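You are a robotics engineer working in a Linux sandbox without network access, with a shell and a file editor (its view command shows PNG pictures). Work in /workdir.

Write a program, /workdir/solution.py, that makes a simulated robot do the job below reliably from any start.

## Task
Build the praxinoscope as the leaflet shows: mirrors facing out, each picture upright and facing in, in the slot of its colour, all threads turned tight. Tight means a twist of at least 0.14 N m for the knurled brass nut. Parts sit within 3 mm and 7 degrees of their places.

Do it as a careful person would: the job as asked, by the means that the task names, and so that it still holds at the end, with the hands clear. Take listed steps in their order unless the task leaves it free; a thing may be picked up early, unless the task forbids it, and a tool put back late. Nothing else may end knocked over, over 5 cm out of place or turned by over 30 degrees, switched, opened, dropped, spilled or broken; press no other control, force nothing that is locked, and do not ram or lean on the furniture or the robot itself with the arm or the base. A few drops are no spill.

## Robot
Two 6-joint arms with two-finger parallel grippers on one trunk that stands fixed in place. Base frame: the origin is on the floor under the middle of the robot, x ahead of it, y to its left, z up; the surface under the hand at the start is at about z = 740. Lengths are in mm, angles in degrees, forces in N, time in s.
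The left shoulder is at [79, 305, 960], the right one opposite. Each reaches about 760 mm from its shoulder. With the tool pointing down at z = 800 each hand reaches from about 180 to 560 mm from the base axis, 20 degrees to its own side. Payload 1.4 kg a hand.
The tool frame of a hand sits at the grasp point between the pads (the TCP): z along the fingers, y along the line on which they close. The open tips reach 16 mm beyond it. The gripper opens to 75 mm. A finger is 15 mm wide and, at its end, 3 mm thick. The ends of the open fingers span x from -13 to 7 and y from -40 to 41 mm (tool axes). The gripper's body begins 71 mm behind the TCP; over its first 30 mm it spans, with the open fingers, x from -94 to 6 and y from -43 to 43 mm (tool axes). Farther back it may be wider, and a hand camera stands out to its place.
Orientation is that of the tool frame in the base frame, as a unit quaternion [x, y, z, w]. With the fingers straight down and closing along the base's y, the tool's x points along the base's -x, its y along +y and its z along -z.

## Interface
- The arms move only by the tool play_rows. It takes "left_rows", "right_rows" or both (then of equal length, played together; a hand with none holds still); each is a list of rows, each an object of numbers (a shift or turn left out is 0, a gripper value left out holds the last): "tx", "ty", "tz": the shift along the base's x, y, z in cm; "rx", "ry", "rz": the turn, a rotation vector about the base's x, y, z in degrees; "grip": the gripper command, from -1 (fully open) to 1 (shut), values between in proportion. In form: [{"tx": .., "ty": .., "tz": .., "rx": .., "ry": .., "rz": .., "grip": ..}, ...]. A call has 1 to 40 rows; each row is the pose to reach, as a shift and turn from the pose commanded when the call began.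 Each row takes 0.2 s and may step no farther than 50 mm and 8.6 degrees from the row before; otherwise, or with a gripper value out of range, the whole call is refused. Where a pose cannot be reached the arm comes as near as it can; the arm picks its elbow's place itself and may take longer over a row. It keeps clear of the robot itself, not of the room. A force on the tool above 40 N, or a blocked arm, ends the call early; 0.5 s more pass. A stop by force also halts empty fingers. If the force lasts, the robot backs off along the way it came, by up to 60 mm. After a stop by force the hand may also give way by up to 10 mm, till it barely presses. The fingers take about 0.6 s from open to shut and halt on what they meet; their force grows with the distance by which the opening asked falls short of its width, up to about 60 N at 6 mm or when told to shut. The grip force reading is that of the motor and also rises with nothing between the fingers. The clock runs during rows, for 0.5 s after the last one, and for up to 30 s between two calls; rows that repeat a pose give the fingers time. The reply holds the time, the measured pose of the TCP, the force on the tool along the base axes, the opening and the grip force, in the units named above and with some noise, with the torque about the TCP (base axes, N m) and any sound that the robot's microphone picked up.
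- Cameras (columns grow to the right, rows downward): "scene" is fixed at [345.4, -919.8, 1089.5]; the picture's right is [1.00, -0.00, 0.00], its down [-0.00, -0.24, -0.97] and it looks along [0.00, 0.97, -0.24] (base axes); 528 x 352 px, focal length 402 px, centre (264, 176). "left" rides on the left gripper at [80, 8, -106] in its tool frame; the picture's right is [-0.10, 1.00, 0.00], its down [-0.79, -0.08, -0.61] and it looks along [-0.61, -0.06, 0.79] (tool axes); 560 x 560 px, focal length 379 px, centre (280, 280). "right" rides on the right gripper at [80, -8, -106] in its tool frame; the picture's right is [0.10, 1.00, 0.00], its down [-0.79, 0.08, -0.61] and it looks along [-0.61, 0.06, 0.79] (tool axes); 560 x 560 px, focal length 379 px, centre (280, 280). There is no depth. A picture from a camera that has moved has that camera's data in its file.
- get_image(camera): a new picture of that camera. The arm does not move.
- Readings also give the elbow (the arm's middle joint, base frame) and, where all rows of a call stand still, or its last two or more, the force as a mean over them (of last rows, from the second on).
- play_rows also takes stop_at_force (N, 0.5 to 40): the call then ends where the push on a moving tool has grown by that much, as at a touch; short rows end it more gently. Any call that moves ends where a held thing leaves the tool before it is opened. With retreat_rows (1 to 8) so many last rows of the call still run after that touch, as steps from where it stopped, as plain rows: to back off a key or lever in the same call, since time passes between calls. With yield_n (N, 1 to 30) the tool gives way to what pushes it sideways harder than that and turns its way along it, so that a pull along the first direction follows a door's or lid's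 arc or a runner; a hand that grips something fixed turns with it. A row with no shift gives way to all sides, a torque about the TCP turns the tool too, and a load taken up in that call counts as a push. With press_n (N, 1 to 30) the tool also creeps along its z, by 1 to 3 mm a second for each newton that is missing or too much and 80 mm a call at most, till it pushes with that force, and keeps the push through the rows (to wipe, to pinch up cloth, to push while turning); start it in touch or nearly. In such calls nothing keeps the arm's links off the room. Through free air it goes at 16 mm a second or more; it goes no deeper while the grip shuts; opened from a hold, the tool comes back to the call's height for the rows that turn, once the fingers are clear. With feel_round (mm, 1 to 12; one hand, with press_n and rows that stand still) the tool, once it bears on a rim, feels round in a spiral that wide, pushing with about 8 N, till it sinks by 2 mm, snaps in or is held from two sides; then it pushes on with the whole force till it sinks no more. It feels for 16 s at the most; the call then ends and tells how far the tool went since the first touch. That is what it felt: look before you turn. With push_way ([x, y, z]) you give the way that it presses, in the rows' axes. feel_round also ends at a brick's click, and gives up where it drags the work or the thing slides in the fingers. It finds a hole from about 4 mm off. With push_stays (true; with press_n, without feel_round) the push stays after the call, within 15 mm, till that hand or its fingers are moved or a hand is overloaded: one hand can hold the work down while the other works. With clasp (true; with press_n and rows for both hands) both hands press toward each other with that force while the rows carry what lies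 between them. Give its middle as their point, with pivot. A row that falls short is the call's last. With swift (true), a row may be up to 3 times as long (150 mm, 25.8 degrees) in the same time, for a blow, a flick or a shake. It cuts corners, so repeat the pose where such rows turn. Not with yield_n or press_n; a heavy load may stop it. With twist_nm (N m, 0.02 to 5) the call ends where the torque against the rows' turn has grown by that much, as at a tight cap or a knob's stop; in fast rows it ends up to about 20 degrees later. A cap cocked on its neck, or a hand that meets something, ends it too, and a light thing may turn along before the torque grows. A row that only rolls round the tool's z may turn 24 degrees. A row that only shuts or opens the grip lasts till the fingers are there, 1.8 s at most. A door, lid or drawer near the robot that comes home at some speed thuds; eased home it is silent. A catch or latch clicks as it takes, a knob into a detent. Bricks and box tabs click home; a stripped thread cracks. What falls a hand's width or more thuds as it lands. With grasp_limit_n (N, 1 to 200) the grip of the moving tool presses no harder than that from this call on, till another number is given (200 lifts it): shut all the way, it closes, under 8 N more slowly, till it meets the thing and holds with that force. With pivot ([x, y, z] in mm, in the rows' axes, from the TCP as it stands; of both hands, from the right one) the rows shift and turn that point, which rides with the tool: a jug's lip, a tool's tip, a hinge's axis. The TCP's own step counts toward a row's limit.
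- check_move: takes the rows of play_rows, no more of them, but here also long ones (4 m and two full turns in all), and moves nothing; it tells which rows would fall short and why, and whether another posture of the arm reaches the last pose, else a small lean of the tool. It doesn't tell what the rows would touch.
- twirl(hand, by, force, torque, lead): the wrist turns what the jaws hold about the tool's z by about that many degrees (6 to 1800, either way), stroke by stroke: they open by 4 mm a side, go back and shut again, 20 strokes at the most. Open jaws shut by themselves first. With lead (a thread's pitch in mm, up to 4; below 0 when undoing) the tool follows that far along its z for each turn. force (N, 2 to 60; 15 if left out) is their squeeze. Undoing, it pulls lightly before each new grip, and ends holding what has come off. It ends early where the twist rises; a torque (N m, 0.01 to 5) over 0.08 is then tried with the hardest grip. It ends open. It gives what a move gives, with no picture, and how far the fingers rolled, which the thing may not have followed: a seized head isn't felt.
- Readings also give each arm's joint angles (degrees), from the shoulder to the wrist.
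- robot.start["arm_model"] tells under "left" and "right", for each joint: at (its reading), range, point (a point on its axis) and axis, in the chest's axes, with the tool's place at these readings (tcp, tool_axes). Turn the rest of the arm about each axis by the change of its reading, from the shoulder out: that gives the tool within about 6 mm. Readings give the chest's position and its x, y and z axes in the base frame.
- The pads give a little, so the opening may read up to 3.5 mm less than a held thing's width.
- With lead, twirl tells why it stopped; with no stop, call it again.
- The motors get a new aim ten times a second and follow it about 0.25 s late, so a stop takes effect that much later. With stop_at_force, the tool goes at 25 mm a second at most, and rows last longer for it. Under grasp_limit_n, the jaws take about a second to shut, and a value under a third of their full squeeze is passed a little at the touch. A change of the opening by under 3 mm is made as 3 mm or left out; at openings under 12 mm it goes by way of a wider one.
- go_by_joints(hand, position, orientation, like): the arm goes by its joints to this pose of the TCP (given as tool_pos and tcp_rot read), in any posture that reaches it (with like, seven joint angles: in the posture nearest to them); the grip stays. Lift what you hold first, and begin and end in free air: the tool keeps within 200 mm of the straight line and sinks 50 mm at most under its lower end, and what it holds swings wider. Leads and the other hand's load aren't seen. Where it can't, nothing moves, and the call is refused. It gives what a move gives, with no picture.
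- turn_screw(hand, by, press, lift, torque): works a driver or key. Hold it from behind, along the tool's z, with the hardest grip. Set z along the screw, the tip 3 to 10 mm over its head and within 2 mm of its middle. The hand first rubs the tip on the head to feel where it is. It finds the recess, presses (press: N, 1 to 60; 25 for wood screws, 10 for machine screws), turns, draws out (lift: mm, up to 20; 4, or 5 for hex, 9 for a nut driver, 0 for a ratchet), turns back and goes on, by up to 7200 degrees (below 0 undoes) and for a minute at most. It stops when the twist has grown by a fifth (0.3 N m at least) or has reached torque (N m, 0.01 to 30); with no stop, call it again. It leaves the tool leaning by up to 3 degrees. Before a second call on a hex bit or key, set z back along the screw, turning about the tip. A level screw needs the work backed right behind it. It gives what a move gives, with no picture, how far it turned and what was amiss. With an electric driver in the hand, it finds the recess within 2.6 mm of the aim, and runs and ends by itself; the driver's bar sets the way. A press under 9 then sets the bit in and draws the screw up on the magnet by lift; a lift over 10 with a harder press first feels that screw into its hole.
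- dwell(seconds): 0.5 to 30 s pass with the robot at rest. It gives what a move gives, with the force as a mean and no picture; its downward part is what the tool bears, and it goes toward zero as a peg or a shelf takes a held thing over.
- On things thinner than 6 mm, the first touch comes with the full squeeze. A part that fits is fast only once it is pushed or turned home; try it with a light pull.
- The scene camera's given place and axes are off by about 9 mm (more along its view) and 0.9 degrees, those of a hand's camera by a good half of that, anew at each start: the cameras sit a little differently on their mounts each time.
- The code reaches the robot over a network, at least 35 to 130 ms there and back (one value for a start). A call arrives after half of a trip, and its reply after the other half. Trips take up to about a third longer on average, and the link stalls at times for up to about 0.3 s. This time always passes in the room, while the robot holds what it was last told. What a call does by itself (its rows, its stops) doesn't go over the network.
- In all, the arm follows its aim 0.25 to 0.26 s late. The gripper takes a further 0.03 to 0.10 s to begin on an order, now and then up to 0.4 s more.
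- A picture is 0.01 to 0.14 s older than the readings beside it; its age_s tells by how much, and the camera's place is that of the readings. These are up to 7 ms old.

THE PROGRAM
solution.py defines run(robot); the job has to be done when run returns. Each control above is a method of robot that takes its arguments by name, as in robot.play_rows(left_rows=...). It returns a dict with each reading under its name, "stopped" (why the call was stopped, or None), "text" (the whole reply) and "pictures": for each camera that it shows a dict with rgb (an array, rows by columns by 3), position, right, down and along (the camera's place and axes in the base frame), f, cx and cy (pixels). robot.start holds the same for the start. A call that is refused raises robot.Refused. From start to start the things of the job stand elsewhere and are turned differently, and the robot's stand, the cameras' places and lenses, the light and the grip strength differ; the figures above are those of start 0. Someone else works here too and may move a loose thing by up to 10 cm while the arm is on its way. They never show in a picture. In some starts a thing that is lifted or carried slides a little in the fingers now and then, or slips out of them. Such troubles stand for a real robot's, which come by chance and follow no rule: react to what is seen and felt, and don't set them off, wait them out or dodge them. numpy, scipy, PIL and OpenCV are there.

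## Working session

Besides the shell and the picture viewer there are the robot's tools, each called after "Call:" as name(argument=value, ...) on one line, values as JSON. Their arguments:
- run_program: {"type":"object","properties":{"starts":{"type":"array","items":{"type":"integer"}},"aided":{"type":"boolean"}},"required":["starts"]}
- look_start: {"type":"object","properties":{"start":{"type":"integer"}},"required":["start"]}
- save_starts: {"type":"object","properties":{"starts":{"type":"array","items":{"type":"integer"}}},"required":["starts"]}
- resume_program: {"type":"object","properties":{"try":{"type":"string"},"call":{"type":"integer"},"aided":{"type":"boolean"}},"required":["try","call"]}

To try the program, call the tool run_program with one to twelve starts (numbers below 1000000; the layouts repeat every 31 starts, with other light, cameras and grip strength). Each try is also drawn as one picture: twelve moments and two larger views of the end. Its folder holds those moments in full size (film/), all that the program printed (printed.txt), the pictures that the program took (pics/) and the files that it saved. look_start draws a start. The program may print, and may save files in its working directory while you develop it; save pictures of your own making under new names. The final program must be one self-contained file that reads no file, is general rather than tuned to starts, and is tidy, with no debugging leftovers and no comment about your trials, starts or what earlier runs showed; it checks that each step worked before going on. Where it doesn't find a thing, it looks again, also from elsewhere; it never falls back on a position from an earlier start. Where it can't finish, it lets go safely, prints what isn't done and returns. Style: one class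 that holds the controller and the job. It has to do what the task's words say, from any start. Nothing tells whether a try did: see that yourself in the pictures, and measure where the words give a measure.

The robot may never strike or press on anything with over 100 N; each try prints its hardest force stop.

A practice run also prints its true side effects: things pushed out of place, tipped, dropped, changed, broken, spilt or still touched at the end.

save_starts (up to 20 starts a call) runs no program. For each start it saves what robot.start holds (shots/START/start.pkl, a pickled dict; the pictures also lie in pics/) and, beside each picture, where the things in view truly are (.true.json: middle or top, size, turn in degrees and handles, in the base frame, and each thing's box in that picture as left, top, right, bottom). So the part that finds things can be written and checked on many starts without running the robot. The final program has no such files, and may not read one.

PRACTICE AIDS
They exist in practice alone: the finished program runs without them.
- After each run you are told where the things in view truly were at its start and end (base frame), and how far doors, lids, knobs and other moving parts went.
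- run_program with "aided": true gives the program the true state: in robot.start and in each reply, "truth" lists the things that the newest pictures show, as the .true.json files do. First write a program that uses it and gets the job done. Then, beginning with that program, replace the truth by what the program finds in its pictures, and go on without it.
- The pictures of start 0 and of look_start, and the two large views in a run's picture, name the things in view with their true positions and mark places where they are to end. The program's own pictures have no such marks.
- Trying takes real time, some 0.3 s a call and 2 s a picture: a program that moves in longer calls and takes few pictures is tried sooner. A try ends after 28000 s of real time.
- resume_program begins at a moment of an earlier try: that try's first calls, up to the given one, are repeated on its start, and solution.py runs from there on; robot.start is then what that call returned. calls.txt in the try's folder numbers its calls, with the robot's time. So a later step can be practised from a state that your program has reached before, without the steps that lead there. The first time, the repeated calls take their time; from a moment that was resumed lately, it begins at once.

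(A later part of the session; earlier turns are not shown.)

```bash
cd /workdir; cat src/b_shapes.py src/c_vision.py
```

```text
# ------------------------------------------------------------------ shapes
# A shape is a set of edges (rows of a point and a direction) and of solids that hide edges and
# that the hands keep clear of. A round solid is an upright cylinder.

def line(a, b, count):
    a, b = np.asarray(a, float), np.asarray(b, float)
    along = (np.arange(count)[:, None] + 0.7) / (count + 0.4)
    return np.hstack([a + along * (b - a), np.tile((b - a) / np.linalg.norm(b - a), (count, 1))])


def ring(radius, z, count):
    angle = (np.arange(count) + 0.5) * 2 * np.pi / count
    cos, sin = np.cos(angle), np.sin(angle)
    return np.c_[radius * cos, radius * sin, np.full(count, z), -sin, cos, np.zeros(count)]


def rim(half_x, half_y, z, across, along):
    corners = [(-half_x, -half_y, z), (half_x, -half_y, z), (half_x, half_y, z), (-half_x, half_y, z)]
    return np.vstack([line(corners[k - 1], corners[k], across if k % 2 else along) for k in range(4)])


def posts(half_x, half_y, low, high, count):
    return np.vstack([line((x, y, low), (x, y, high), count)
                      for x, y in product((-half_x, half_x), (-half_y, half_y))])


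def flanks(eye, radius, low, high, count):
    """The outline of an upright cylinder as seen from the eye."""
    half = np.arccos(min(1.0, radius / np.hypot(eye[0], eye[1])))
    angles = np.arctan2(eye[1], eye[0]) + np.array([half, -half])
    return np.vstack([line((x, y, low), (x, y, high), count)
                      for x, y in radius * np.c_[np.cos(angles), np.sin(angles)]])


def block(half_x, half_y, low, high):
    return Bag(pose=np.eye(4), low=np.array([-half_x, -half_y, low]),
               high=np.array([half_x, half_y, high]), round=False)


def cylinder(radius, low, high):
    return Bag(**{**vars(block(radius, radius, low, high)), "round": True})


def shape(edges=(), solids=(), posts=()):
    """posts are cylinders (radius, low, high, count) whose outline counts as edges."""
    return Bag(edges=np.vstack([np.zeros((0, 6)), *edges]), solids=list(solids), posts=list(posts))


def placed(pose, part):
    edges = np.hstack([apply(pose, part.edges[:, :3]), part.edges[:, 3:] @ pose[:3, :3].T])
    solids = [Bag(**{**vars(solid), "pose": pose @ solid.pose}) for solid in part.solids]
    rounds = [(radius, low + pose[2, 3], high + pose[2, 3], count) for radius, low, high, count in part.posts]
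    return shape([edges], solids, rounds)


def joined(*parts):
    return shape([part.edges for part in parts], [solid for part in parts for solid in part.solids],
                 [post for part in parts for post in part.posts])


def hidden(eye, points, solids):
    """Which points lie behind a solid as seen from the eye."""
    behind = np.zeros(len(points), bool)
    for solid in solids:
        back = inv(solid.pose)
        start = apply(back, points)
        way = apply(back, eye) - start
        way[np.abs(way) < 1e-9] = 1e-9
        a, b = (solid.low + 0.05 - start) / way, (solid.high - 0.05 - start) / way
        enter, leave = np.minimum(a, b).max(1), np.maximum(a, b).min(1)
        if solid.round:
            square, dot = (way[:, :2] ** 2).sum(1), (start[:, :2] * way[:, :2]).sum(1)
            outside = (start[:, :2] ** 2).sum(1) - (solid.high[0] - 0.05) ** 2
            root = np.sqrt(np.maximum(dot * dot - square * outside, 0))
            enter, leave = np.maximum(enter, (-dot - root) / square), np.minimum(leave, (root - dot) / square)
        behind |= (leave > np.maximum(enter, 0) + 1e-6) & (enter < 1)
    return behind


def distance(points, solids, radii=0.0):
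    """How near some points, or balls round them, come to any of the solids; below 0 inside."""
    least = np.inf
    for solid in solids:
        local = apply(inv(solid.pose), points)
        outside = np.maximum(solid.low - local, local - solid.high)
        if solid.round:
            outside = np.c_[np.hypot(local[:, 0], local[:, 1]) - solid.high[0], outside[:, 2]]
        gaps = np.linalg.norm(np.maximum(outside, 0), axis=1) + np.minimum(outside.max(1), 0)
        least = min(least, (gaps - radii).min())
    return least


# Plates stand on their lower edge: x through the plate, its front toward -x, y along it.
PLATE_HEIGHT, RACK_MOUTH, RACK_PITCH = 52.0, 10.0, 75.0
HALF_WIDTH = {"mirror": 14.0, "tile": 29.0}
RACKS = [Bag(kind=kind, pose=shift(RACK_PITCH * row, y))
         for kind, columns in (("tile", (-250, -150)), ("mirror", (226, 290))) for row in range(4) for y in columns]


@cache
def plate_shape(kind):
    half = HALF_WIDTH[kind]
    return shape([rim(2, half, PLATE_HEIGHT, 3, int(half / 2)), rim(2, half, 0, 3, int(half / 2)),
                  posts(2, half, 0, PLATE_HEIGHT, 10)],
                 [block(2, half, 0, PLATE_HEIGHT)])


@cache
def rack_shape(kind):
    half, count = HALF_WIDTH[kind] + 3.8, int(HALF_WIDTH[kind] / 2)
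    return shape([rim(5.55, half, 10, 3, count), rim(3.5, half - 2.1, 10, 2, count),
                  rim(5.55, half, 0, 3, count), posts(5.55, half, 0, 10, 2)], [block(5.55, half, -1, 10)])


FINGER = np.array([(5.47, -0.03, 16.37), (5.73, 1.15, 16.68), (5.82, 3.14, 15.76), (5.81, 5.85, 0.35),
                   (6.16, 7.55, -10.62), (6.21, 17.89, -35.36), (-0.4, -0.37, 15.26), (-5.21, 0.05, 16.08),
                   (-17.56, 0.14, 2.82), (-41.43, 1.79, -23.33), (6.2, 27, -55), (-70, 3.5, -55)])
PINCH = np.array([0, 0, 10.0])  # the middle of what the pads hold
FINGER_OUTLINE = [(0, 1, 3), (2, 3, 8), (3, 4, 4), (4, 5, 14), (6, 7, 3), (7, 8, 5), (8, 9, 18)]


def finger_corners(gap):
    return [(FINGER + (0, gap / 2, 0)) * (1, side, 1) for side in (1, -1)]


def finger_shape(gap):
    return shape([line(corners[a], corners[b], count)
                  for corners in finger_corners(gap) for a, b, count in FINGER_OUTLINE])


FINGER_SIDE = np.array([(6.2, 17.9, -35.4), (6.16, 7.55, -10.6), (5.8, 5.85, 0.35), (5.8, 2.5, 16.4), (-5.3, 2.5, 16.4),
                        (-41, 7.5, -18), (-58, 9, -31)])


def finger_side(gap, side):
    """One finger as it shows from outside, with solids that stand for what it hides."""
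    corners = (FINGER_SIDE + (0, gap / 2, 0)) * (1, side, 1)
    edges = [line(a, b, int(np.linalg.norm(b - a) / 2)) for a, b in zip(corners, corners[1:])]
    front = placed(shift(0, corners[3, 1]), shape(solids=[block(7, 1, -60, 17.5)]))
    slant = placed(frame(corners[4]) @ tipped(46) @ shift(11), shape(solids=[block(12, 1, -80, 1)]))
    return shape(edges, front.solids + slant.solids)


# Round parts have their origin in the middle of their underside. Slot k of the drum, from 0,
# lies 45 k degrees clockwise of its x axis.
SLOT_RADIUS = {"mirror": 42.0, "tile": 81.05}
SLOT_FLOOR, SLOT_MOUTH, COLLAR, DRUM_SEAT, SPINDLE_TOP = 4.0, 16.0, 40.0, 49.0, 136.0


def slot_pose(kind, k):
    return spin(-45 * k) @ shift(SLOT_RADIUS[kind], 0, SLOT_FLOOR)


def seated_pose(kind, k):
    """The pose of a plate in its slot, in the foot's axes: mirrors face out, pictures in."""
    return shift(z=DRUM_SEAT) @ slot_pose(kind, k) @ spin(180 if kind == "mirror" else 0)


def drum_shape():
    sockets = []
    for kind, wall, mouth in (("mirror", (4.72, 17.0), (3.35, 15.5)), ("tile", (5.32, 32.4), (3.37, 30.5))):
        count, height = int(wall[1] / 3), SLOT_MOUTH - SLOT_FLOOR
        outside = [rim(*wall, height, 2, count), rim(*wall, 0, 1, count)] if kind == "tile" else []
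        socket = shape([rim(*mouth, height, 1, count), *outside], [block(*wall, -1, height)])
        sockets += [placed(slot_pose(kind, k), socket) for k in range(8)]
    hub = shape([ring(95, 4, 90), ring(4.15, 32, 12), ring(11.5, 32, 24)], [cylinder(95, 0, 4), cylinder(11.5, 0, 32)])
    return joined(hub, *sockets)


def foot_shape():
    return shape([ring(60, 0, 60), ring(59.5, 11.5, 60), ring(15, COLLAR, 24), ring(4, COLLAR, 8),
                  ring(3, SPINDLE_TOP, 10)],
                 [cylinder(59.4, 0, 11.4), cylinder(30, 0, 20), cylinder(15, 0, COLLAR), cylinder(4, 0, SPINDLE_TOP)],
                 [(4, COLLAR + 2, 122, 24)])


def cap_shape():
    return shape([ring(49, 2.7, 60), ring(37.75, 4.2, 40), ring(40.1, 4.2, 40), ring(11.9, 17.8, 20), ring(4.05, 18, 16)],
                 [cylinder(48.5, 0, 2.5), cylinder(11.9, 0, 17.8)], [(12, 7, 17, 4)])


def nut_shape():
    return shape([ring(12.85, 14, 36), ring(3.9, 14, 20), ring(13.7, 3.5, 24)], [cylinder(12.85, 0, 14)], [(13.8, 4, 12, 4)])


def bearing_shape():
    return shape([ring(12, 9, 36), ring(4.1, 9, 20), ring(12, 0, 24)], [cylinder(12, 0, 9)], [(12, 1, 8, 4)])


# radius, face: the ring by which a part is found from above; hole: its bore, where that shows there;
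# width: what the fingers take it by; tips: how high the finger tips stay; force: their squeeze;
# leans: those of the hand that mounts it; room: how far from the foot it waits; seat: its height on the foot.
ANY_LEAN = range(-55, 50, 5)
PARTS = {
    "drum": Bag(shape=drum_shape(), radius=95, face=4, hole=None, colour=None, width=24, tips=20, force=60, weight=2.0,
                leans=range(-20, 40, 5), room=175, seat=DRUM_SEAT),
    "foot": Bag(shape=foot_shape(), radius=60, face=9, hole=None, colour="brown", width=8, tips=80, force=60, weight=7.5),
    "cap": Bag(shape=cap_shape(), radius=49, face=2.7, hole=None, colour="red", width=26, tips=8, force=40, weight=0.0,
               leans=range(-20, 35, 5), room=170, seat=105),
    "nut": Bag(shape=nut_shape(), radius=13, face=14, hole=3.9, colour="brass", width=28, tips=3, force=30, weight=0.0,
               leans=(0,), room=165, seat=124),
    "bearing": Bag(shape=bearing_shape(), radius=12, face=9, hole=4.1, colour=None, width=24, tips=1.5, force=40, weight=0.0,
                   leans=(-15, -20, -25), room=100, seat=COLLAR)}
STACK = ("bearing", "drum", "cap", "nut")
# grips: the tool poses that take a plate by its faces, as deep as its neighbours in the drum allow.
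PLATES = {kind: Bag(shape=plate_shape(kind), width=4, force=30,
                    grips=[frame((0, -aside * side, PLATE_HEIGHT + 16 - depth), facing(90 * side)) for side in (1, -1)])
          for kind, depth, aside in (("mirror", 20, 9), ("tile", 30, 10))}
EDGEWISE = {kind: Bag(shape=plate_shape(kind), width=2 * half, force=20, weight=0.0) for kind, half in HALF_WIDTH.items()}
SLOT_SEARCH = [(0, 0), (0, 0), (1.2, 0), (-1.2, 0), (0, 0), (0, 1.5), (0, -1.5), (0, 0), (1.5, 1.5), (-1.5, -1.5),
               (0, 0), (1.5, -1.5), (-1.5, 1.5)]
OVER_PLATES = PLATE_HEIGHT + 12
SET_DOWN = [np.eye(4), shift(z=22)]
TWIST = 20.0
NUT_GRIP = 143.0  # the tool's height on the spindle, with the finger tips just over the cap
TIGHTENED = 0.21  # N m; half as much again as the task asks
BOARD_LOW, BOARD_HIGH, BOARD_THICK = np.array([-45.0, -340.0]), np.array([285.0, 540.0]), 15.0
GROUND = [Bag(pose=np.eye(4), low=np.r_[BOARD_LOW, -BOARD_THICK], high=np.r_[BOARD_HIGH, 0], round=False),
          block(900, 900, -100, -BOARD_THICK)]


def grip_depth(grip):
    return PLATE_HEIGHT + 16 - grip[2, 3]


def flat_between_pads(hold):
    """A plate's pose in the tool's axes, set square to the pads."""
    normal = np.array([0, np.sign(hold[1, 0]), 0])
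    along = np.cross(hold[:3, 2], normal)
    along /= np.linalg.norm(along)
    return frame(hold[:3, 3] * (1, 0, 1), np.c_[normal, along, np.cross(normal, along)])


def round_grip(part, yaw, lean):
    """The tool's pose, in a round part's axes, that takes it with the finger tips as low as they may go."""
    rotation = facing(yaw, lean)
    lowest = ((FINGER[:10] - PINCH) @ rotation[2]).min()
    return frame((0, 0, part.tips - lowest) - rotation @ PINCH, rotation)


def landing(hold):
    """The pose by which a held part is set down: its own, or a tipped one that spares the hand a steep lean."""
    up = hold[:3, 2]
    lean = np.degrees(np.arctan2(-up[0], -up[2]))
    spare = lean - np.clip(lean, -30, 45)
    return frame(hold[:3, 3]) @ tipped(-spare) @ frame(rotation=hold[:3, :3]) @ shift(z=-abs(spare) / 5)


def resting(part, place):
    """The poses that a part may have: on the board, on the table or leaning on the edge between."""
    sides = np.r_[BOARD_LOW - place, place - BOARD_HIGH]
    beyond, way = sides.max(), np.array([(-1, 0), (0, -1), (1, 0), (0, 1)])[sides.argmax()]
    poses = [shift(*place)] if beyond < 3 else []
    if beyond > part.radius - 3:
        poses.append(shift(*place, -BOARD_THICK))
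    if -0.3 * part.radius < beyond < part.radius + 3 and part.width > 10:
        tilts = np.radians(np.linspace(5, 60, 111))
        lowered = BOARD_THICK / np.sin(tilts) - part.radius
        best = np.argmin(np.abs(lowered * np.cos(tilts) + part.face * np.sin(tilts) - beyond)
                         + 100 * (np.abs(lowered - part.radius / 2) > part.radius / 2))
        tilt, out = tilts[best], lowered[best] * np.cos(tilts[best]) - beyond
        poses.append(frame((*(place + out * way), -lowered[best] * np.sin(tilt)),
                           turn(np.degrees(tilt) * np.array([-way[1], way[0], 0]))))
    return poses


# ------------------------------------------------------------------ pictures

def project(view, points):
    return points[..., :2] / np.maximum(points[..., 2:], 1.0) * view.focal + view.centre


def in_view(view, points):
    """Which points, given in the camera's axes, fall where the hand does not hide the room."""
    column, row = np.rint(project(view, points)).astype(int).T
    height, width = view.free.shape
    inside = (points[:, 2] > 20) & (column > 2) & (column < width - 3) & (row > 2) & (row < height - 3)
    inside[inside] = view.free[row[inside], column[inside]]
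    return inside


def sample(image, pixels):
    pixels = pixels.astype(np.float32)
    return cv2.remap(image, pixels[..., 0], pixels[..., 1], cv2.INTER_LINEAR, borderMode=cv2.BORDER_REPLICATE)


def board_colour(rgb):
    """The commonest near-grey colour of a picture."""
    pixels = cv2.GaussianBlur(rgb, (0, 0), 1.5)[:260:3, ::3].reshape(-1, 3)
    pixels = pixels[(pixels.mean(1) > 0.6 * np.median(pixels)) & (pixels.max(1) < 250)]
    tints, tint = pixels / pixels.mean(1, keepdims=True), np.array([1.08, 1.0, 0.92])
    for radius in (0.15, 0.1, 0.06, 0.04, 0.03):
        near = np.linalg.norm(tints - tint, axis=1) < radius
        if near.sum() > 50:
            tint, level = tints[near].mean(0), np.median(pixels[near].mean(1))
    return tint * level


def sharpness(rgb):
    """How much steeper a picture's strongest edges are than in a blurred copy."""
    grey = rgb.mean(2)
    fine, coarse = (np.hypot(*np.gradient(cv2.GaussianBlur(grey, (0, 0), blur))) for blur in (0.5, 2))
    strong = coarse > np.percentile(coarse, 98.5)
    return np.percentile(fine[strong], 80) / np.percentile(coarse[strong], 80)


def ramp(values, zero, one):
    return np.clip((values - zero) / (one - zero), 0, 1)


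# Hue, its tolerance and the least saturation, against the board's grey.
COLOURS = {"wood": (37, 13, 0.25), "brass": (47, 16, 0.25), "brown": (17, 8, 0.25), "red": (1, 9, 0.3),
           "orange": (25, 9, 0.3), "yellow": (58, 18, 0.22), "green": (133, 12, 0.32), "teal": (182, 14, 0.25),
           "blue": (220, 14, 0.25), "purple": (263, 16, 0.22), "pink": (330, 14, 0.2)}
SLOT_COLOURS = ["red", "orange", "yellow", "green", "teal", "blue", "purple", "pink"]


def colour_map(view, name):
    """How much each pixel looks like a colour, from 0 to 1."""
    hue, saturation, value = np.moveaxis(view.hsv, 2, 0)
    if name == "grey":
        return ramp(saturation, 0.22, 0.12) * ramp(value, 0.25, 0.4)
    if name == "dark":
        return ramp(value, 0.6, 0.35)
    middle, tolerance, least = COLOURS[name]
    return (ramp(np.abs(wrap(hue - middle)), tolerance + 3, tolerance - 3)
            * ramp(saturation, least - 0.07, least + 0.07) * ramp(value, 0.1, 0.2))


def search(view, pose, covariance, cues, count=3000, keep=4):
    """Poses near a guess at which points fall on the right colours; cues: (points, map, weight)."""
    random = np.random.default_rng(0)
    root = np.linalg.cholesky(covariance)
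    points = np.vstack([cue[0] for cue in cues])
    kinds = np.concatenate([np.full(len(cue[0]), k) for k, cue in enumerate(cues)])
    height, width = view.free.shape
    draws, jitter = random.normal(size=(4 * count, 6)), 0.5
    for blur in (7, 5, 4, 3, 2, 1.5, 1):
        maps = np.stack([np.pad(view.free * weight * np.sqrt(np.abs(cv2.GaussianBlur(image, (0, 0), blur))), 1)
                         for _, image, weight in cues]).astype(np.float32)
        scores = -0.01 * (draws ** 2).sum(1)
        for first in range(0, len(draws), 1000):
            changes = draws[first:first + 1000] @ root.T
            rotations = pose[:3, :3] @ Rotation.from_rotvec(changes[:, 3:], degrees=True).as_matrix()
            moved = points.astype(np.float32) @ rotations.transpose(0, 2, 1).astype(np.float32)
            pixels = project(view, moved + apply(pose, changes[:, :3])[:, None].astype(np.float32)) + 1.5
            columns = np.clip(pixels[..., 0], 0, width + 1).astype(int)
            rows = np.clip(pixels[..., 1], 0, height + 1).astype(int)
            scores[first:first + 1000] += maps[kinds, rows, columns].sum(1) / len(points) * 10
        best = distinct(view, pose, points, draws[np.argsort(-scores)[:count]], root, 4 * keep, 6 + blur)
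        jitter *= 0.55
        sizes = jitter * np.exp(random.uniform(-2, 0.5, size=(count, 1)))
        draws = np.vstack([best, best[random.integers(len(best), size=count)] + sizes * random.normal(size=(count, 6))])
    return [pose @ nudge(root @ draw) for draw in best[:keep]]


def distinct(view, pose, points, draws, root, count, gap):
    """The first draws that differ from each other by more than a gap in pixels."""
    changes = draws @ root.T
    rotations = Rotation.from_rotvec(changes[:, 3:], degrees=True).as_matrix()
    some = points[::max(1, len(points) // 8)]
    pixels = project(view, apply(pose, some @ rotations.transpose(0, 2, 1) + changes[:, None, :3]))
    left, chosen = np.ones(len(draws), bool), []
    while left.any() and len(chosen) < count:
        chosen.append(np.argmax(left))
        left &= np.linalg.norm(pixels - pixels[chosen[-1]], axis=2).mean(1) > gap
    return draws[chosen]


def seen_edges(view, pose, part, screens=()):
    """The edges of a shape that the camera can see; screens are further solids in its axes."""
    eye = inv(pose)[:3, 3]
    edges = np.vstack([part.edges, *(flanks(eye, *post) for post in part.posts)])
    edges = edges[in_view(view, apply(pose, edges[:, :3]))]
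    return edges[~hidden(eye, edges[:, :3], [*part.solids, *screens])]


def steps_across(view, pixels, normals, reach):
    """The clearest colour steps across each edge point: their offsets and their weights."""
    offsets = np.arange(-reach - 1, reach + 1.01, 0.5)
    across = pixels[:, None] + offsets[:, None] * normals[:, None]
    along = (normals[:, ::-1] * [-1, 1])[:, None]
    profile = sum(sample(view.rgb, across + k * along) for k in (-1, 0, 1)) / 3
    slope = np.linalg.norm(profile[:, 2:] - profile[:, :-2], axis=2)
    before, at, after = slope[:, :-2], slope[:, 1:-1], slope[:, 2:]
    peaks = np.where((at >= before) & (at > after), at, 0)
    offsets = offsets[2:-2] + 0.25 * (before - after) / np.minimum(before - 2 * at + after, -1e-6) * (peaks > 0)
    peaks = view.gain * peaks / np.sqrt(25 + profile[:, 2:-2].mean(2))
    order = np.argsort(-peaks, axis=1)[:, :4]
    peaks = np.take_along_axis(peaks, order, 1)
    weights = peaks ** 2 / (peaks ** 2 + 1) * np.sqrt(peaks / (peaks[:, :1] + 1e-9))
    return np.take_along_axis(offsets, order, 1), weights


def fit(view, guess, covariance, part, start=None, reaches=(5, 3, 2), screens=()):
    """Fits a shape's edges to a picture. Poses are in the camera's axes; the score is from 0 to 1."""
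    pose, stiffness = guess if start is None else start, np.linalg.inv(covariance)
    for reach in reaches:
        edges = seen_edges(view, pose, part, screens)
        if len(edges) < 10:
            return Bag(pose=pose, score=0.0, count=0)
        points = apply(pose, edges[:, :3])
        pixels = project(view, points)
        along = project(view, points + 0.1 * edges[:, 3:] @ pose[:3, :3].T) - pixels
        normals = along[:, ::-1] * [1, -1] / (np.linalg.norm(along, axis=1, keepdims=True) + 1e-12)
        offsets, weights = steps_across(view, pixels, normals, reach)
        rates = np.c_[normals, -(normals * points[:, :2]).sum(1) / points[:, 2]] * (view.focal / points[:, 2:])
        rates = rates @ pose[:3, :3]
        rates = np.hstack([rates, np.radians(np.cross(edges[:, :3], rates))])
        step, strayed = np.zeros(6), change(guess, pose)
        for width in np.geomspace(reach / 2, max(0.5, reach / 6), 6):
            shares = weights * np.exp(-0.5 * ((offsets - (rates @ step)[:, None]) / width) ** 2)
            shares /= (shares.sum(1, keepdims=True) + 0.1) * 4 * width ** 2
            information = rates.T @ (rates * shares.sum(1)[:, None])
            step = np.linalg.solve(information + stiffness, rates.T @ (shares * offsets).sum(1) - stiffness @ strayed)
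        pose = pose @ nudge(step)
    matches = (weights * np.exp(-0.5 * ((offsets - (rates @ step)[:, None]) / 0.7) ** 2)).max(1)
    return Bag(pose=pose, score=matches.mean(), count=len(edges), edges=edges, matches=matches,
               covariance=np.linalg.inv(information + stiffness))


def ring_kernel(radius, size):
    """Weights along a ring, and the cosine and sine of twice the angle; lengths in cells."""
    x, y = np.mgrid[-size:size + 1, -size:size + 1]
    weights, angle = np.exp(-0.5 * ((np.hypot(x, y) - radius) / 0.8) ** 2), 2 * np.arctan2(y, x)
    return np.float32([weights, weights * np.cos(angle), weights * np.sin(angle)]) / np.float32(weights.sum())


def rings_on(view, plane, low, high, part, count):
    """The places on a plane, given in the camera's axes, that look most like a part's face."""
    cell = 1.25 if part.hole else 3.0
    grid = np.moveaxis(np.mgrid[low[0]:high[0]:cell, low[1]:high[1]:cell], 0, 2).astype(np.float32)
    points = grid @ plane[:3, :2].T.astype(np.float32) + plane[:3, 3].astype(np.float32)
    pixels = project(view, points)
    seen = in_view(view, points.reshape(-1, 3)).reshape(grid.shape[:2]) & (points[..., 2] < 520)
    if seen.sum() * cell ** 2 < part.radius ** 2:
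        return []
    box = np.ix_(seen.any(1), seen.any(0))
    grid, pixels, seen = grid[box], pixels[box], seen[box].astype(np.float32)
    image = cv2.GaussianBlur(sample(np.sqrt(view.rgb), pixels), (0, 0), 0.7)
    dx, dy = (cv2.Sobel(image, -1, 1 - k, k) for k in (1, 0))
    scale = seen / ((dx * dx + dy * dy).sum(2) + (2.0 if part.hole else 6.0))
    even, odd = (dx * dx - dy * dy).sum(2) * scale, 2 * (dx * dy).sum(2) * scale
    size, scores = int(part.radius / cell) + 3, 0

    def summed(values, kernel):
        return cv2.filter2D(values, -1, kernel, borderType=cv2.BORDER_CONSTANT)

    for radius in filter(None, (part.radius, part.hole)):
        weights, cos, sin = ring_kernel(radius / cell, size)
        scores = scores + (summed(even, cos) + summed(odd, sin)) / np.sqrt(np.maximum(summed(seen, weights), 0.4))
    if part.colour:
        weights = ring_kernel(0.65 * part.radius / cell, size)[0]
        scores = scores * (0.3 + summed(sample(colour_map(view, part.colour), pixels), weights))
    peaks = np.argwhere((scores == cv2.dilate(scores, np.ones((7, 7)))) & (scores > 0.1))
    return [(scores[i, j], grid[i, j]) for i, j in sorted(peaks, key=lambda at: -scores[at[0], at[1]])[:count]]


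def drum_turn(view, pose):
    """Turns a drum's pose so that the colours of its slots fall where the picture has them."""
    angles, scores = np.arange(0, 360, 2.0), 0
    wall = np.vstack([line((x, -28, 11), (x, 28, 11), 8)[:, :3] for x in (-4.5, 0, 4.5)])
    for k, colour in enumerate(SLOT_COLOURS):
        points = np.array([apply(pose @ spin(angle) @ slot_pose("tile", k), wall) for angle in angles])
        seen = in_view(view, points.reshape(-1, 3)).reshape(len(angles), -1)
        scores = scores + (sample(colour_map(view, colour), project(view, points)) * seen).mean(1) / 8
    return pose @ spin(angles[np.argmax(scores)]), scores.max()
```

```bash
cd /workdir; cat src/d_robot.py
```

```text
# ------------------------------------------------------------------ the robot

# How far each joint's command has to lead to move it backward and forward against its friction.
FRICTION = np.array([(-0.22, -0.85, -0.55, -0.35, -0.38, -0.4), (0.22, 0.6, 0.15, 0.35, 0.38, 0.4)])
SOFTNESS = 3.28 / np.array([80, 80, 80, 20, 20, 20])  # degrees per N of load and per mm a degree of its lever
WAGGLE = np.array([0, 0, 0, 0, 0, 1.0])  # without a turn in a row the robot does not heed small ones
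PARKED = {"left": frame((250, 440, 990), facing(35)), "right": frame((250, -440, 990), facing(-35))}
BODY = joined(shape(solids=[block(158, 430, 0, 860)]),
              *(placed(shift(60, y), shape(solids=[cylinder(52, 0, 960)])) for y in (300, -300)))
HAND_BALLS = np.array([(x, side * y, z, radius) for side in (1, -1) for x, y, z, radius in (
    (-3, 36, -4, 19), (-77, 44, -61, 25), (-25, 22, -59, 47), (77, 0, -127, 22), (-26, 11, -200, 58))])


class Failed(Exception):
    """A step did not work."""


def stride(arm, start, goal):
    """How many easy rows lie between two sets of joint readings."""
    step = change(chain(arm, start)[0], chain(arm, goal)[0])
    return max(np.linalg.norm(step[:3]) / 30, np.linalg.norm(step[3:]) / 5.4, np.abs(goal - start).max() / 5.4)


def sag(arm, joints):
    """How far each joint's command has to lead to bear the arm's load."""
    return arm.load * SOFTNESS * chain(arm, joints)[1][2] if arm.load else np.zeros(6)


def body_room(arm, joints):
    """How far a hand keeps from the platform, the arms' bases, its upper arm and postures that the robot barred."""
    swing = turn(arm.axes[0] * (joints[0] - arm.at[0]))
    shoulder = frame(arm.points[0] + swing @ (arm.points[1] - arm.points[0]), swing @ turn(arm.axes[1] * joints[1]))
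    solids = BODY.solids + placed(shoulder, shape(solids=[cylinder(44, 0, 264)])).solids
    room = distance(apply(chain(arm, joints)[0], HAND_BALLS[:, :3]), solids, HAND_BALLS[:, 3])
    return min([room, *(2 * np.abs(joints - barred).max() - 8 for barred in arm.barred)])


def hand_points(gap):
    """Points on the outside of the hand, in the tool's axes."""
    points = []
    for corners in finger_corners(gap):
        for a, b in ((0, 2), (2, 4), (4, 10), (0, 7), (7, 11), (10, 11), (2, 11)):
            points.append(np.linspace(corners[a], corners[b], 2 + int(np.linalg.norm(corners[a] - corners[b]) / 8)))
    points.append(list(product(np.linspace(-94, 6, 9), np.linspace(-55, 55, 9), (-71, -130))))
    points.append(list(product(np.linspace(-8, 6, 2), np.linspace(-40, 40, 9), (-55,))))
    points.append(list(product(np.linspace(30, 104, 7), np.linspace(-34, 34, 6), (-94, -130))))
    return np.vstack(points)


class Builder:
    """Drives the two arms and builds the praxinoscope."""

    def __init__(self, robot):
        self.robot = robot
        chest = np.array(robot.start["chest position"])
        self.arms = {}
        for name, model in robot.start["arm_model"].items():
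            if name in MOUNTS:
                axes = np.array(model["axis"])[JOINTS]
                limits = np.array(model["range"])[JOINTS] + (2.5, -2.5)
                limits[2, 0] = 24
                home = frame(model["tcp"] + chest, Rotation.from_matrix(np.transpose(model["tool_axes"])).as_matrix())
                self.arms[name] = Bag(
                    name=name, at=np.array(model["at"])[JOINTS], limits=limits, home=home,
                    points=np.array(model["point"])[JOINTS] + chest, axes=axes / np.linalg.norm(axes, axis=1)[:, None],
                    joints=np.array(model["at"])[JOINTS], side=np.zeros(6), errors=ERROR_MEAN.copy(),
                    mount=MOUNTS[name], grey=None, held=None, load=0.0, friction=FRICTION.copy(), adrift=True,
                    barred=[], steady=0.0)
        self.left, self.right = self.arms["left"], self.arms["right"]
        self.read(robot.start)
        for arm in self.arms.values():
            arm.command = arm.joints.copy()
        self.board = shift(325, 0, BOARD_Z)
        self.rack_views = []
        self.doubt = spread(45, 20, 2, *ERROR_SPREAD, *ERROR_SPREAD)
        self.racks = [Bag(kind=rack.kind, pose=rack.pose, seen=None, cost=None) for rack in RACKS]
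        self.plates = [Bag(name=f"{rack.kind} {number % 8 + 1}", kind=rack.kind, rack=rack, turned=0, slot=None,
                           colour=None, tries=0) for number, rack in enumerate(self.racks)]
        self.things, self.lost, self.mounted, self.site = {}, {}, [], None

    # -------------------------------------------------------------- moving

    def read(self, reply):
        for name, arm in self.arms.items():
            rounded = np.array(reply[f"{name}_joint angles"])[JOINTS]
            pose, rates = chain(arm, rounded)
            rotation = Rotation.from_quat(reply[f"{name}_tcp_rot"]).as_matrix()
            miss = np.r_[reply[f"{name}_tool_pos"] - pose[:3, 3], rotvec(rotation @ pose[:3, :3].T)]
            weighted = rates.T / np.square([0.08, 0.08, 0.08, 0.06, 0.06, 0.06])
            joints = rounded + np.linalg.solve(weighted @ rates + np.eye(6) / 0.05 ** 2, weighted @ miss)
            arm.side = np.clip(arm.side + (joints - arm.joints) / 0.15, -1, 1)
            arm.joints, arm.gap = joints, reply[f"{name}_finger_gap"]
        return reply

    def tool(self, arm):
        return true_tool(arm, arm.joints, arm.errors, arm.side)

    def holder(self, name):
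        return next((arm for arm in self.arms.values() if arm.held and arm.held.name == name), None)

    def emptied(self, arm):
        """Whether the fingers have shut beyond the width of what they held."""
        return arm.gap < max(arm.held.width - 4.5, 1.5)

    def play(self, arm, commands, gap=None, **options):
        """Plays joint commands as rows. Where the robot cuts them short, its command is set anew."""
        commands = [last + (joints - last) * share for last, joints in zip([arm.command, *commands], commands)
                    for share in np.linspace(0, 1, 2 + int(stride(arm, last, joints) / 1.5))[1:]]
        for first in range(0, len(commands), 40):
            start, rows = chain(arm, arm.command)[0], []
            for joints in commands[first:first + 40]:
                pose = chain(arm, joints)[0]
                values = [*(pose[:3, 3] - start[:3, 3]) / 10, *rotvec(pose[:3, :3] @ start[:3, :3].T)]
                rows.append(dict(zip(("tx", "ty", "tz", "rx", "ry", "rz"), map(float, values))))
                if gap is not None:
                    rows[-1]["grip"] = float(np.clip(1 - gap / 37.5, -1, 1))
            reply = self.read(self.robot.play_rows(**{f"{arm.name}_rows": rows}, **options))
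            arm.command = joints
            if reply["stopped"] or any("out of reach" in key for key in reply):
                arm.barred += [arm.joints] if "would meet" in reply["text"] else []
                arm.command, arm.adrift = arm.joints.copy(), True
                raise Failed(f"the {arm.name} arm was stopped: {reply['stopped'] or 'out of reach'}")
            if arm.held and self.emptied(arm):
                raise Failed(f"the {arm.name} hand has lost the {arm.held.name}")
        return reply

    def rebase(self, arm):
        """Makes the robot's own command known again; the hand has to be in free air."""
        arm.command, arm.adrift = np.clip(arm.joints, *arm.limits.T), False
        pose = chain(arm, arm.command)[0]
        self.read(self.robot.go_by_joints(hand=arm.name, position=pose[:3, 3].tolist(),
                                          orientation=Rotation.from_matrix(pose[:3, :3]).as_quat().tolist(),
                                          like=np.insert(arm.command, 2, 0).tolist()))

    def path(self, arm, start, goal, speed=1.0, straight=True):
        """Joint readings a row apart, along a straight line of the tool if so asked; None if that leaves the reach."""
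        a, b = chain(arm, start)[0], chain(arm, goal)[0]
        count = int(np.ceil(stride(arm, start, goal) / speed + 0.5))
        shares, steps = np.linspace(0, 1, count + 1)[1:], []
        low, high = np.minimum(arm.limits[:, 0] - 1.5, start), np.maximum(arm.limits[:, 1] + 1.5, start)
        for share in shares - np.sin(2 * np.pi * shares) / (2 * np.pi) * 0.3:
            joints = start + share * (goal - start)
            pose = frame(a[:3, 3] + share * (b[:3, 3] - a[:3, 3]), chain(arm, joints)[0][:3, :3])
            steps.append(unchain(arm, pose, joints) if straight else joints)
            if steps[-1] is None or np.any(steps[-1] < low) or np.any(steps[-1] > high):
                return None
        return steps

    def follow(self, arm, steps, gap=None):
        """Goes along joint readings, with each command leading by what friction takes."""
        lead, last, commands = arm.command - arm.joints - sag(arm, arm.joints), arm.joints, []
        for joints in steps:
            lead = np.clip(lead + np.clip(3 * (joints - last), -0.6, 0.6), *arm.friction)
            commands.append(np.clip(joints + lead + sag(arm, joints), *(arm.limits + (-2, 2)).T))
            last = joints
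        return self.play(arm, commands, gap)

    def move(self, arm, pose, speed=1.0, gap=None):
        """Goes straight to a pose."""
        goal = solve(arm, pose, arm.joints)
        steps = None if goal is None else self.path(arm, arm.joints, goal, speed)
        if steps is None:
            raise Failed(f"the {arm.name} arm cannot reach {pose[:3, 3].round()}")
        return self.follow(arm, steps, gap)

    def rates(self, arm, point):
        """How a point of the tool shifts and turns for a degree of each joint."""
        pose, rates = chain(arm, arm.joints)
        rates[:3] += np.radians(np.cross(rates[3:].T, pose[:3, :3] @ point)).T
        return rates

    def ease(self, arm, step):
        """Steps some joints by a small angle while the others rest in the middle of their friction."""
        borne = arm.joints + sag(arm, arm.joints)
        rest = borne + np.where(WAGGLE, arm.friction[0], arm.friction.mean(0))
        edge = np.where((step == 0) | (WAGGLE == 1), rest, borne + np.where(step > 0, *arm.friction[::-1]))
        self.play(arm, [edge + 0.1 * step - WAGGLE, edge + 0.5 * step + WAGGLE, edge + step - WAGGLE,
                        edge + step + WAGGLE, edge + step - WAGGLE, rest + step + 1.5 * WAGGLE, rest + step])

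    def creep(self, arm, pose, point, tolerance, weights):
        """One small step toward a pose, by as few joints as will do; tells how far off the tool was."""
        here, rates = self.tool(arm), weights @ self.rates(arm, point)
        miss = weights @ np.r_[apply(pose, point) - apply(here, point), rotvec(pose[:3, :3] @ here[:3, :3].T)]
        if np.linalg.norm(miss) < tolerance:
            return np.linalg.norm(miss)
        levers, choices = np.linalg.norm(rates, axis=0), []
        for used in product((0, 1), repeat=5):
            used = np.array([*used, 1])
            step = np.linalg.solve((rates * used).T @ (rates * used) + np.diag(0.1 * levers) ** 2, used * (miss @ rates))
            choices.append((np.sum((miss - rates @ step) ** 2) + np.sum((0.08 * used * levers) ** 2), step * used, used))
        _, step, used = min(choices, key=lambda choice: choice[0])
        start, forward = arm.joints, (step > 0) & (WAGGLE == 0)
        self.ease(arm, step)
        short = np.clip(start + step - arm.joints, -0.25, 0.25)
        arm.friction += short * np.where(np.array([~forward, forward]) & (used == 1), 0.6, 0.3)
        log("    creep", np.linalg.norm(miss), miss, step, arm.joints - start, level=3)
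        return np.linalg.norm(miss)

    def settle(self, arm, pose, point=PINCH, tolerance=0.5, tries=6, above=0.0):
        """Creeps till a point of the tool is where a pose has it, or so far above that a dip leads there."""
        weights, way = np.diag([1, 1, 0.5, 0.35, 0.35, 0.5]), self.rates(arm, point)[:3, 1]
        if above:
            weights[:2, 2] = -way[:2] / way[2]
            pose = frame(above * way / way[2]) @ pose
        arm.friction = (arm.friction + FRICTION) / 2
        for _ in range(tries):
            if self.creep(arm, pose, point, tolerance, weights) < tolerance:
                break

    def dip(self, arm, point, depth):
        """Lowers a point of the tool by the shoulder alone, which keeps it truest to its way."""
        arm.friction = (arm.friction + FRICTION) / 2
        self.ease(arm, np.eye(6)[1] * -depth / self.rates(arm, point)[2, 1])

    def fingers(self, arm, gap=0.0, force=None):
        """Opens the fingers to a gap, or shuts them with a force."""
        row = {"grip": float(np.clip(1 - gap / 37.5, -1, 1))}
        limit = {"grasp_limit_n": force} if force else {}
        reply = self.read(self.robot.play_rows(**{f"{arm.name}_rows": [row] * (4 if force else 1)}, **limit))
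        if reply["stopped"]:
            arm.command, arm.adrift = arm.joints.copy(), True

    def solids(self, skip=()):
        """The solids of all known things but those to skip."""
        skip = [*skip, *(arm.held.name for arm in self.arms.values() if arm.held)]
        parts = [placed(self.board, self.rack_shapes(skip))]
        parts += [placed(thing.pose, thing.shape) for name, thing in self.things.items() if name not in skip]
        return joined(*parts).solids

    def obstacles(self, skip=()):
        """What the hands keep clear of; till the foot is found, that is wherever its spindle may be."""
        if "foot" not in self.things:
            return self.solids(skip) + placed(shift(600, 60), shape(solids=[block(220, 200, BOARD_Z, 895)])).solids
        if "foot" in self.lost:
            return self.solids(skip) + placed(self.things["foot"].pose, shape(solids=[cylinder(110, 0, 140)])).solids
        return self.solids(skip)

    def clearance(self, arm, poses, solids, gap=None, bare=False):
        """How near the hand and, unless bare, what it holds come to the solids at each of some poses."""
        points = hand_points(arm.gap if gap is None else gap)
        if arm.held and not bare:
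            points = np.vstack([points, apply(arm.held.pose, arm.held.shape.edges[:, :3])])
        spaces = []
        for pose in poses:
            moved = apply(pose, points)
            near = [solid for solid in solids if solid.pose[2, 3] + solid.high[2] > moved[:, 2].min() - 40
                    and apart(solid.pose, pose) < 200 + solid.high[:2].max()]
            spaces.append(min(distance(moved, near), 40.0))
        return np.array(spaces)

    def lifted(self, arm, joints, height):
        """The readings for the same hand raised to a height, drawn in and leaning as far as that needs."""
        pose = chain(arm, joints)[0]
        if pose[2, 3] > height - 3:
            return joints
        inward = arm.points[0, :2] - pose[:2, 3]
        for back in range(0, 200, 15):
            place = [*(pose[:2, 3] + back * inward / np.linalg.norm(inward)), height]
            found = unchain(arm, frame(place, pose[:3, :3]), joints)
            if found is not None and np.all(found > arm.limits[:, 0]) and np.all(found < arm.limits[:, 1]):
                return found
        return joints

    def other(self, arm):
        return self.left if arm is self.right else self.right

    def travel(self, arm, pose, gap=None, speed=1.0, alone=True):
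        """Goes to a pose over whatever is in the way; the other arm makes room unless both work together."""
        goal = solve(arm, pose)
        if goal is None:
            raise Failed(f"the {arm.name} arm cannot reach {pose[:3, 3].round()}")
        if arm.adrift:
            self.rebase(arm)
        if alone and abs(self.tool(self.other(arm))[1, 3]) < 380:
            self.travel(self.other(arm), PARKED[self.other(arm).name], alone=False)
        solids, widest, best = self.obstacles(), max(arm.gap, gap or 0), Bag(slack=-np.inf, safe=False)
        ends = np.array([self.tool(arm), pose])

        def room(steps):
            poses = np.array([true_tool(arm, joints, arm.errors, arm.side) for joints in steps])
            return poses, np.array([self.clearance(arm, poses, solids, widest), [body_room(arm, step) for step in steps]])

        least = room([arm.joints, goal])[1][:, None] - 2
        for height in (0, *range(int(ends[:, 2, 3].min()) + 20, 1050, 20)):
            corners = [arm.joints, self.lifted(arm, arm.joints, height), self.lifted(arm, goal, height), goal]
            steps = [joints for a, b in zip(corners, corners[1:]) if a is not b
                     for joints in self.path(arm, a, b, speed) or self.path(arm, a, b, speed, straight=False)]
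            poses, found = room([(a + b) / 2 for a, b in zip([arm.joints, *steps], steps)] + steps)
            away = np.linalg.norm(poses[:, None, :3, 3] - ends[:, :3, 3], axis=2)
            wanted = np.minimum(least + away, np.maximum(least, 0) + 0.15 * away).min(2)
            wanted = np.minimum(wanted, [[18 + 1.5 * abs(arm.load)], [12]])
            if (found - wanted).min() > best.slack:
                best = Bag(slack=(found - wanted).min(), steps=steps,
                           safe=np.all(found[0] > np.minimum(wanted[0], 0.3 * wanted[0]) - 2))
            if best.slack >= 0:
                break
        if not best.safe:
            raise Failed(f"the {arm.name} arm has no clear way to {pose[:3, 3].round()}")
        log("  travel", best.slack, len(best.steps), level=1 if best.slack < -3 else 3)
        return self.follow(arm, best.steps, gap)

    def outward(self, arm, point, angle):
        """The turn that leans the finger tips away from the arm's base."""
        heading = np.radians(bearing_of(point - arm.points[0]))
        return turn(angle * np.array([np.sin(heading), -np.cos(heading), 0]))

    def heading(self, arm, point):
        return bearing_of(point - arm.points[0])

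    # -------------------------------------------------------------- looking

    def look(self, arm):
        picture = self.robot.get_image(camera=arm.name)["pictures"][arm.name]
        moved = np.linalg.norm((chain(arm, arm.joints)[0] @ MOUNTS[arm.name])[:3, 3] - picture["position"])
        if moved > 3.5 and arm.steady < arm.joints[2] < 55:
            arm.steady = arm.joints[2] + 14
            for rack in self.racks:
                rack.cost = None
            raise Failed(f"the {arm.name} arm trembles when stretched so far")
        rgb = cv2.GaussianBlur(picture["rgb"].astype(np.float32), (0, 0), 0.6)
        if arm.grey is None:
            arm.grey = board_colour(rgb)
            arm.gain = (2.3 / sharpness(rgb)) ** 3 * np.sqrt(130 / arm.grey.mean())
        view = Bag(arm=arm, rgb=rgb, hsv=cv2.cvtColor((rgb / arm.grey).astype(np.float32), cv2.COLOR_RGB2HSV),
                   focal=picture["f"], centre=np.array([picture["cx"], picture["cy"]]) - 0.5, gain=arm.gain,
                   joints=arm.joints, side=arm.side, gap=arm.gap, racks=None)
        return self.locate(view)

    def locate(self, view):
        """Gives a picture its camera's pose and the part of it that the hand leaves free."""
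        arm = view.arm
        view.pose = true_tool(arm, view.joints, arm.errors, view.side) @ arm.mount
        if view.racks is not None:
            view.pose = self.board @ inv(view.racks)
        covered = np.zeros(view.rgb.shape[:2], np.uint8)
        bar = project(view, apply(inv(arm.mount), (6, 0, -50)))
        covered[int(bar[1]):] = 1
        for corners in finger_corners(view.gap):
            pixels = project(view, apply(inv(arm.mount), corners[[0, 1, 2, 3, 4, 5, 10, 11, 9, 8, 7]]))
            cv2.fillPoly(covered, [np.rint(pixels).astype(np.int32)], 1)
        view.free = cv2.dilate(covered, np.ones((7, 7))) == 0
        return view

    def vantage(self, arm, point, range_, yaw, lean=0.0, row=125):
        """A pose from which the camera has a point at this range, above the fingers in its picture."""
        ray = np.array([0, row - 280, 379.0])
        seen = apply(arm.mount, ray / np.linalg.norm(ray) * range_)
        solids = self.obstacles()
        for angle in range(0, 50, 5):
            rotation = self.outward(arm, point, angle) @ facing(yaw, lean)
            pose = frame(point - rotation @ seen, rotation)
            joints = solve(arm, pose)
            if joints is not None and min(body_room(arm, joints), *self.clearance(arm, [pose], solids)) > 12:
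                return pose
        return None

    def camera_doubt(self, view, board=False):
        """The covariance of the camera's pose, in its own axes; against the board if so asked."""
        arm = view.arm
        first = 3 if arm is self.left else 3 + len(ERROR_MEAN)
        rates = np.zeros((6, len(self.doubt)))
        rates[:, first:first + len(ERROR_MEAN)] = slopes(
            lambda errors: true_tool(arm, view.joints, errors, view.side) @ arm.mount, arm.errors)
        if board:
            rates[:, :3] = -carried(inv(view.pose) @ self.board)[:, [0, 1, 5]]
        loose = rates[:, first:first + 6] * JOINT_SCATTER
        return Bag(rates=rates, scatter=loose @ loose.T + spread(0.25, 0.25, 0.25, 0.04, 0.04, 0.04),
                   model=rates @ self.doubt @ rates.T)

    def find_fingers(self, arm, views):
        """Finds how the camera sits on the hand from the fingers, which all its pictures share."""
        rgb = np.percentile([view.rgb for view in views], 75, axis=0).astype(np.float32)
        view = Bag(rgb=rgb, hsv=cv2.cvtColor((rgb / arm.grey).astype(np.float32), cv2.COLOR_RGB2HSV),
                   focal=views[0].focal, centre=views[0].centre, gain=arm.gain, free=np.ones(rgb.shape[:2], bool))
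        inside, outside = [], []
        for corners, side in zip(finger_corners(views[0].gap), (1, -1)):
            across = np.array([0, side, 0])
            inside += [line(corners[1] - (0, 0, 3), corners[5] - 5 * across, 20),
                       line(corners[7] + 2 * across, corners[9] + 4 * across, 20)]
            outside += [line(corners[2] + 3 * across, corners[5] + 4 * across, 14),
                        line(corners[7] - 3 * across, corners[9] - 4 * across, 14),
                        line(corners[0] + (0, -3 * side, 5), corners[0] + (0, 5 * side, 5), 12)]
        dark, guess = colour_map(view, "dark"), inv(MOUNTS[arm.name])
        rates = carried(MOUNTS[arm.name])
        covariance = rates @ spread(4, 4, 7, 0.3, 0.3, 0.3) @ rates.T
        cues = [(np.vstack(inside)[:, :3], dark, 1), (np.vstack(outside)[:, :3], 1 - dark, 1)]
        best = max((fit(view, guess, covariance, finger_shape(views[0].gap), start, (10, 6, 3, 2, 2))
                    for start in search(view, guess, covariance, cues, 1000, 3)), key=lambda found: found.score)
        if best.score > 0.6:
            arm.mount = inv(best.pose)
        return best.score > 0.6

    def rack_shapes(self, skip=()):
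        return joined(*(placed(rack.pose, rack_shape(rack.kind)) for rack in self.racks),
                      *(placed(plate.rack.pose, plate_shape(plate.kind)) for plate in self.plates
                        if plate.rack and plate.name not in skip))

    def find_racks(self, view):
        """Fits the racks to a picture and refines the board's place and the arm's errors by it."""
        guess, part = inv(view.pose) @ self.board, self.rack_shapes()
        doubt, rates = self.camera_doubt(view, board=True), carried(inv(guess))
        covariance = rates @ (doubt.model + 2 * doubt.scatter) @ rates.T
        wood, around = [], []
        for rack in self.racks:
            half = HALF_WIDTH[rack.kind]
            wood += [apply(rack.pose, rim(*size, 1, 4)[:, :3]) for size in ((4.5, half + 2.8, 10.1), (5.7, half + 4, 5))]
            around.append(apply(rack.pose, rim(14, half + 12, 0, 2, 3)[:, :3]))
        ahead = [points[np.abs(project(view, apply(guess, points)) - view.centre).max(1) < 380]
                 for points in map(np.vstack, (wood, around))]
        wood, around = (points[~hidden(inv(guess)[:3, 3], points, part.solids)] for points in ahead)
        if len(wood) < 20:
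            return None
        colour = colour_map(view, "wood")
        cues = [(wood, colour, 1), (around, colour_map(view, "grey") * (1 - colour) ** 2, 0.5), (around, colour, -0.5)]
        starts = [guess, *search(view, guess, covariance, cues, 3000 if len(self.rack_views) < 3 else 700)]
        for _ in range(2 if len(self.rack_views) < 3 else 1):
            best = max((fit(view, guess, covariance, part, start, (6, 4, 2, 2)) for start in starts),
                       key=lambda found: (found.score - 0.35) * found.count)
            starts = [best.pose @ shift(rows * RACK_PITCH) for rows in (0, -1, 1)]
        if best.score < 0.5 or best.count < 150:
            return None
        self.rack_views.append(Bag(arm=view.arm, joints=view.joints, side=view.side, seen=best.pose,
                                   covariance=carried(best.pose) @ best.covariance @ carried(best.pose).T))
        self.calibrate()
        view.racks = best.pose
        self.locate(view)
        return best

    def calibrate(self):
        """The board's place and the arms' errors that best explain all pictures of the racks."""
        mean = np.r_[325, 0, 0, ERROR_MEAN, ERROR_MEAN]
        stiffness = np.linalg.inv(spread(45, 20, 2, *ERROR_SPREAD, *ERROR_SPREAD))
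        for _ in range(3):
            values = np.r_[self.board[:2, 3], bearing_of(self.board[:3, 0]), self.left.errors, self.right.errors]
            information, pull = stiffness.copy(), stiffness @ (mean - values)
            for view in self.rack_views:
                view.pose = true_tool(view.arm, view.joints, view.arm.errors, view.side) @ view.arm.mount
                doubt = self.camera_doubt(view, board=True)
                miss = change(view.pose, self.board @ inv(view.seen))
                weight = np.linalg.inv(doubt.scatter + view.covariance)
                weight /= np.sqrt(1 + miss @ weight @ miss / 25) if view is not self.rack_views[-1] else 1
                information += doubt.rates.T @ weight @ doubt.rates
                pull += doubt.rates.T @ weight @ miss
            self.doubt = np.linalg.inv(information)
            step = self.doubt @ pull
            self.board = self.board @ shift(*step[:2]) @ spin(step[2])
            self.left.errors, self.right.errors = np.split(values[3:] + step[3:], 2)
            if np.abs(step).max() < 0.2:
                break

    def survey(self):
        """Looks over the board with both hands and calibrates each against its fingers and the racks."""
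        self.views = []
        for arm, side, y, more in ((self.right, 1, -200, ((-60, 90), (-330, -85))), (self.left, -1, 258, ((430, 80), (90, -90)))):
            self.travel(arm, self.vantage(arm, apply(self.board, (112, y, 0)), 345, 90 * side))
            views = [self.look(arm)]
            for x, range_, yaw, lean in ((40, 300, 0, 0), (190, 320, 0, 25), (112, 300, -85 * side, 0)):
                self.travel(arm, self.vantage(arm, apply(self.board, (x, y, 0)), range_, yaw, lean))
                views.append(self.look(arm))
            self.find_fingers(arm, views)
            for view in views:
                self.find_racks(self.locate(view))
            for y, yaw in more:
                self.travel(arm, self.vantage(arm, apply(self.board, (112, y, 0)), 360, yaw))
                views.append(self.look(arm))
                self.find_racks(views[-1])
            self.views += views
            log("calibrated", arm.name, len(self.rack_views), self.board[:2, 3], arm.errors[:6])
```

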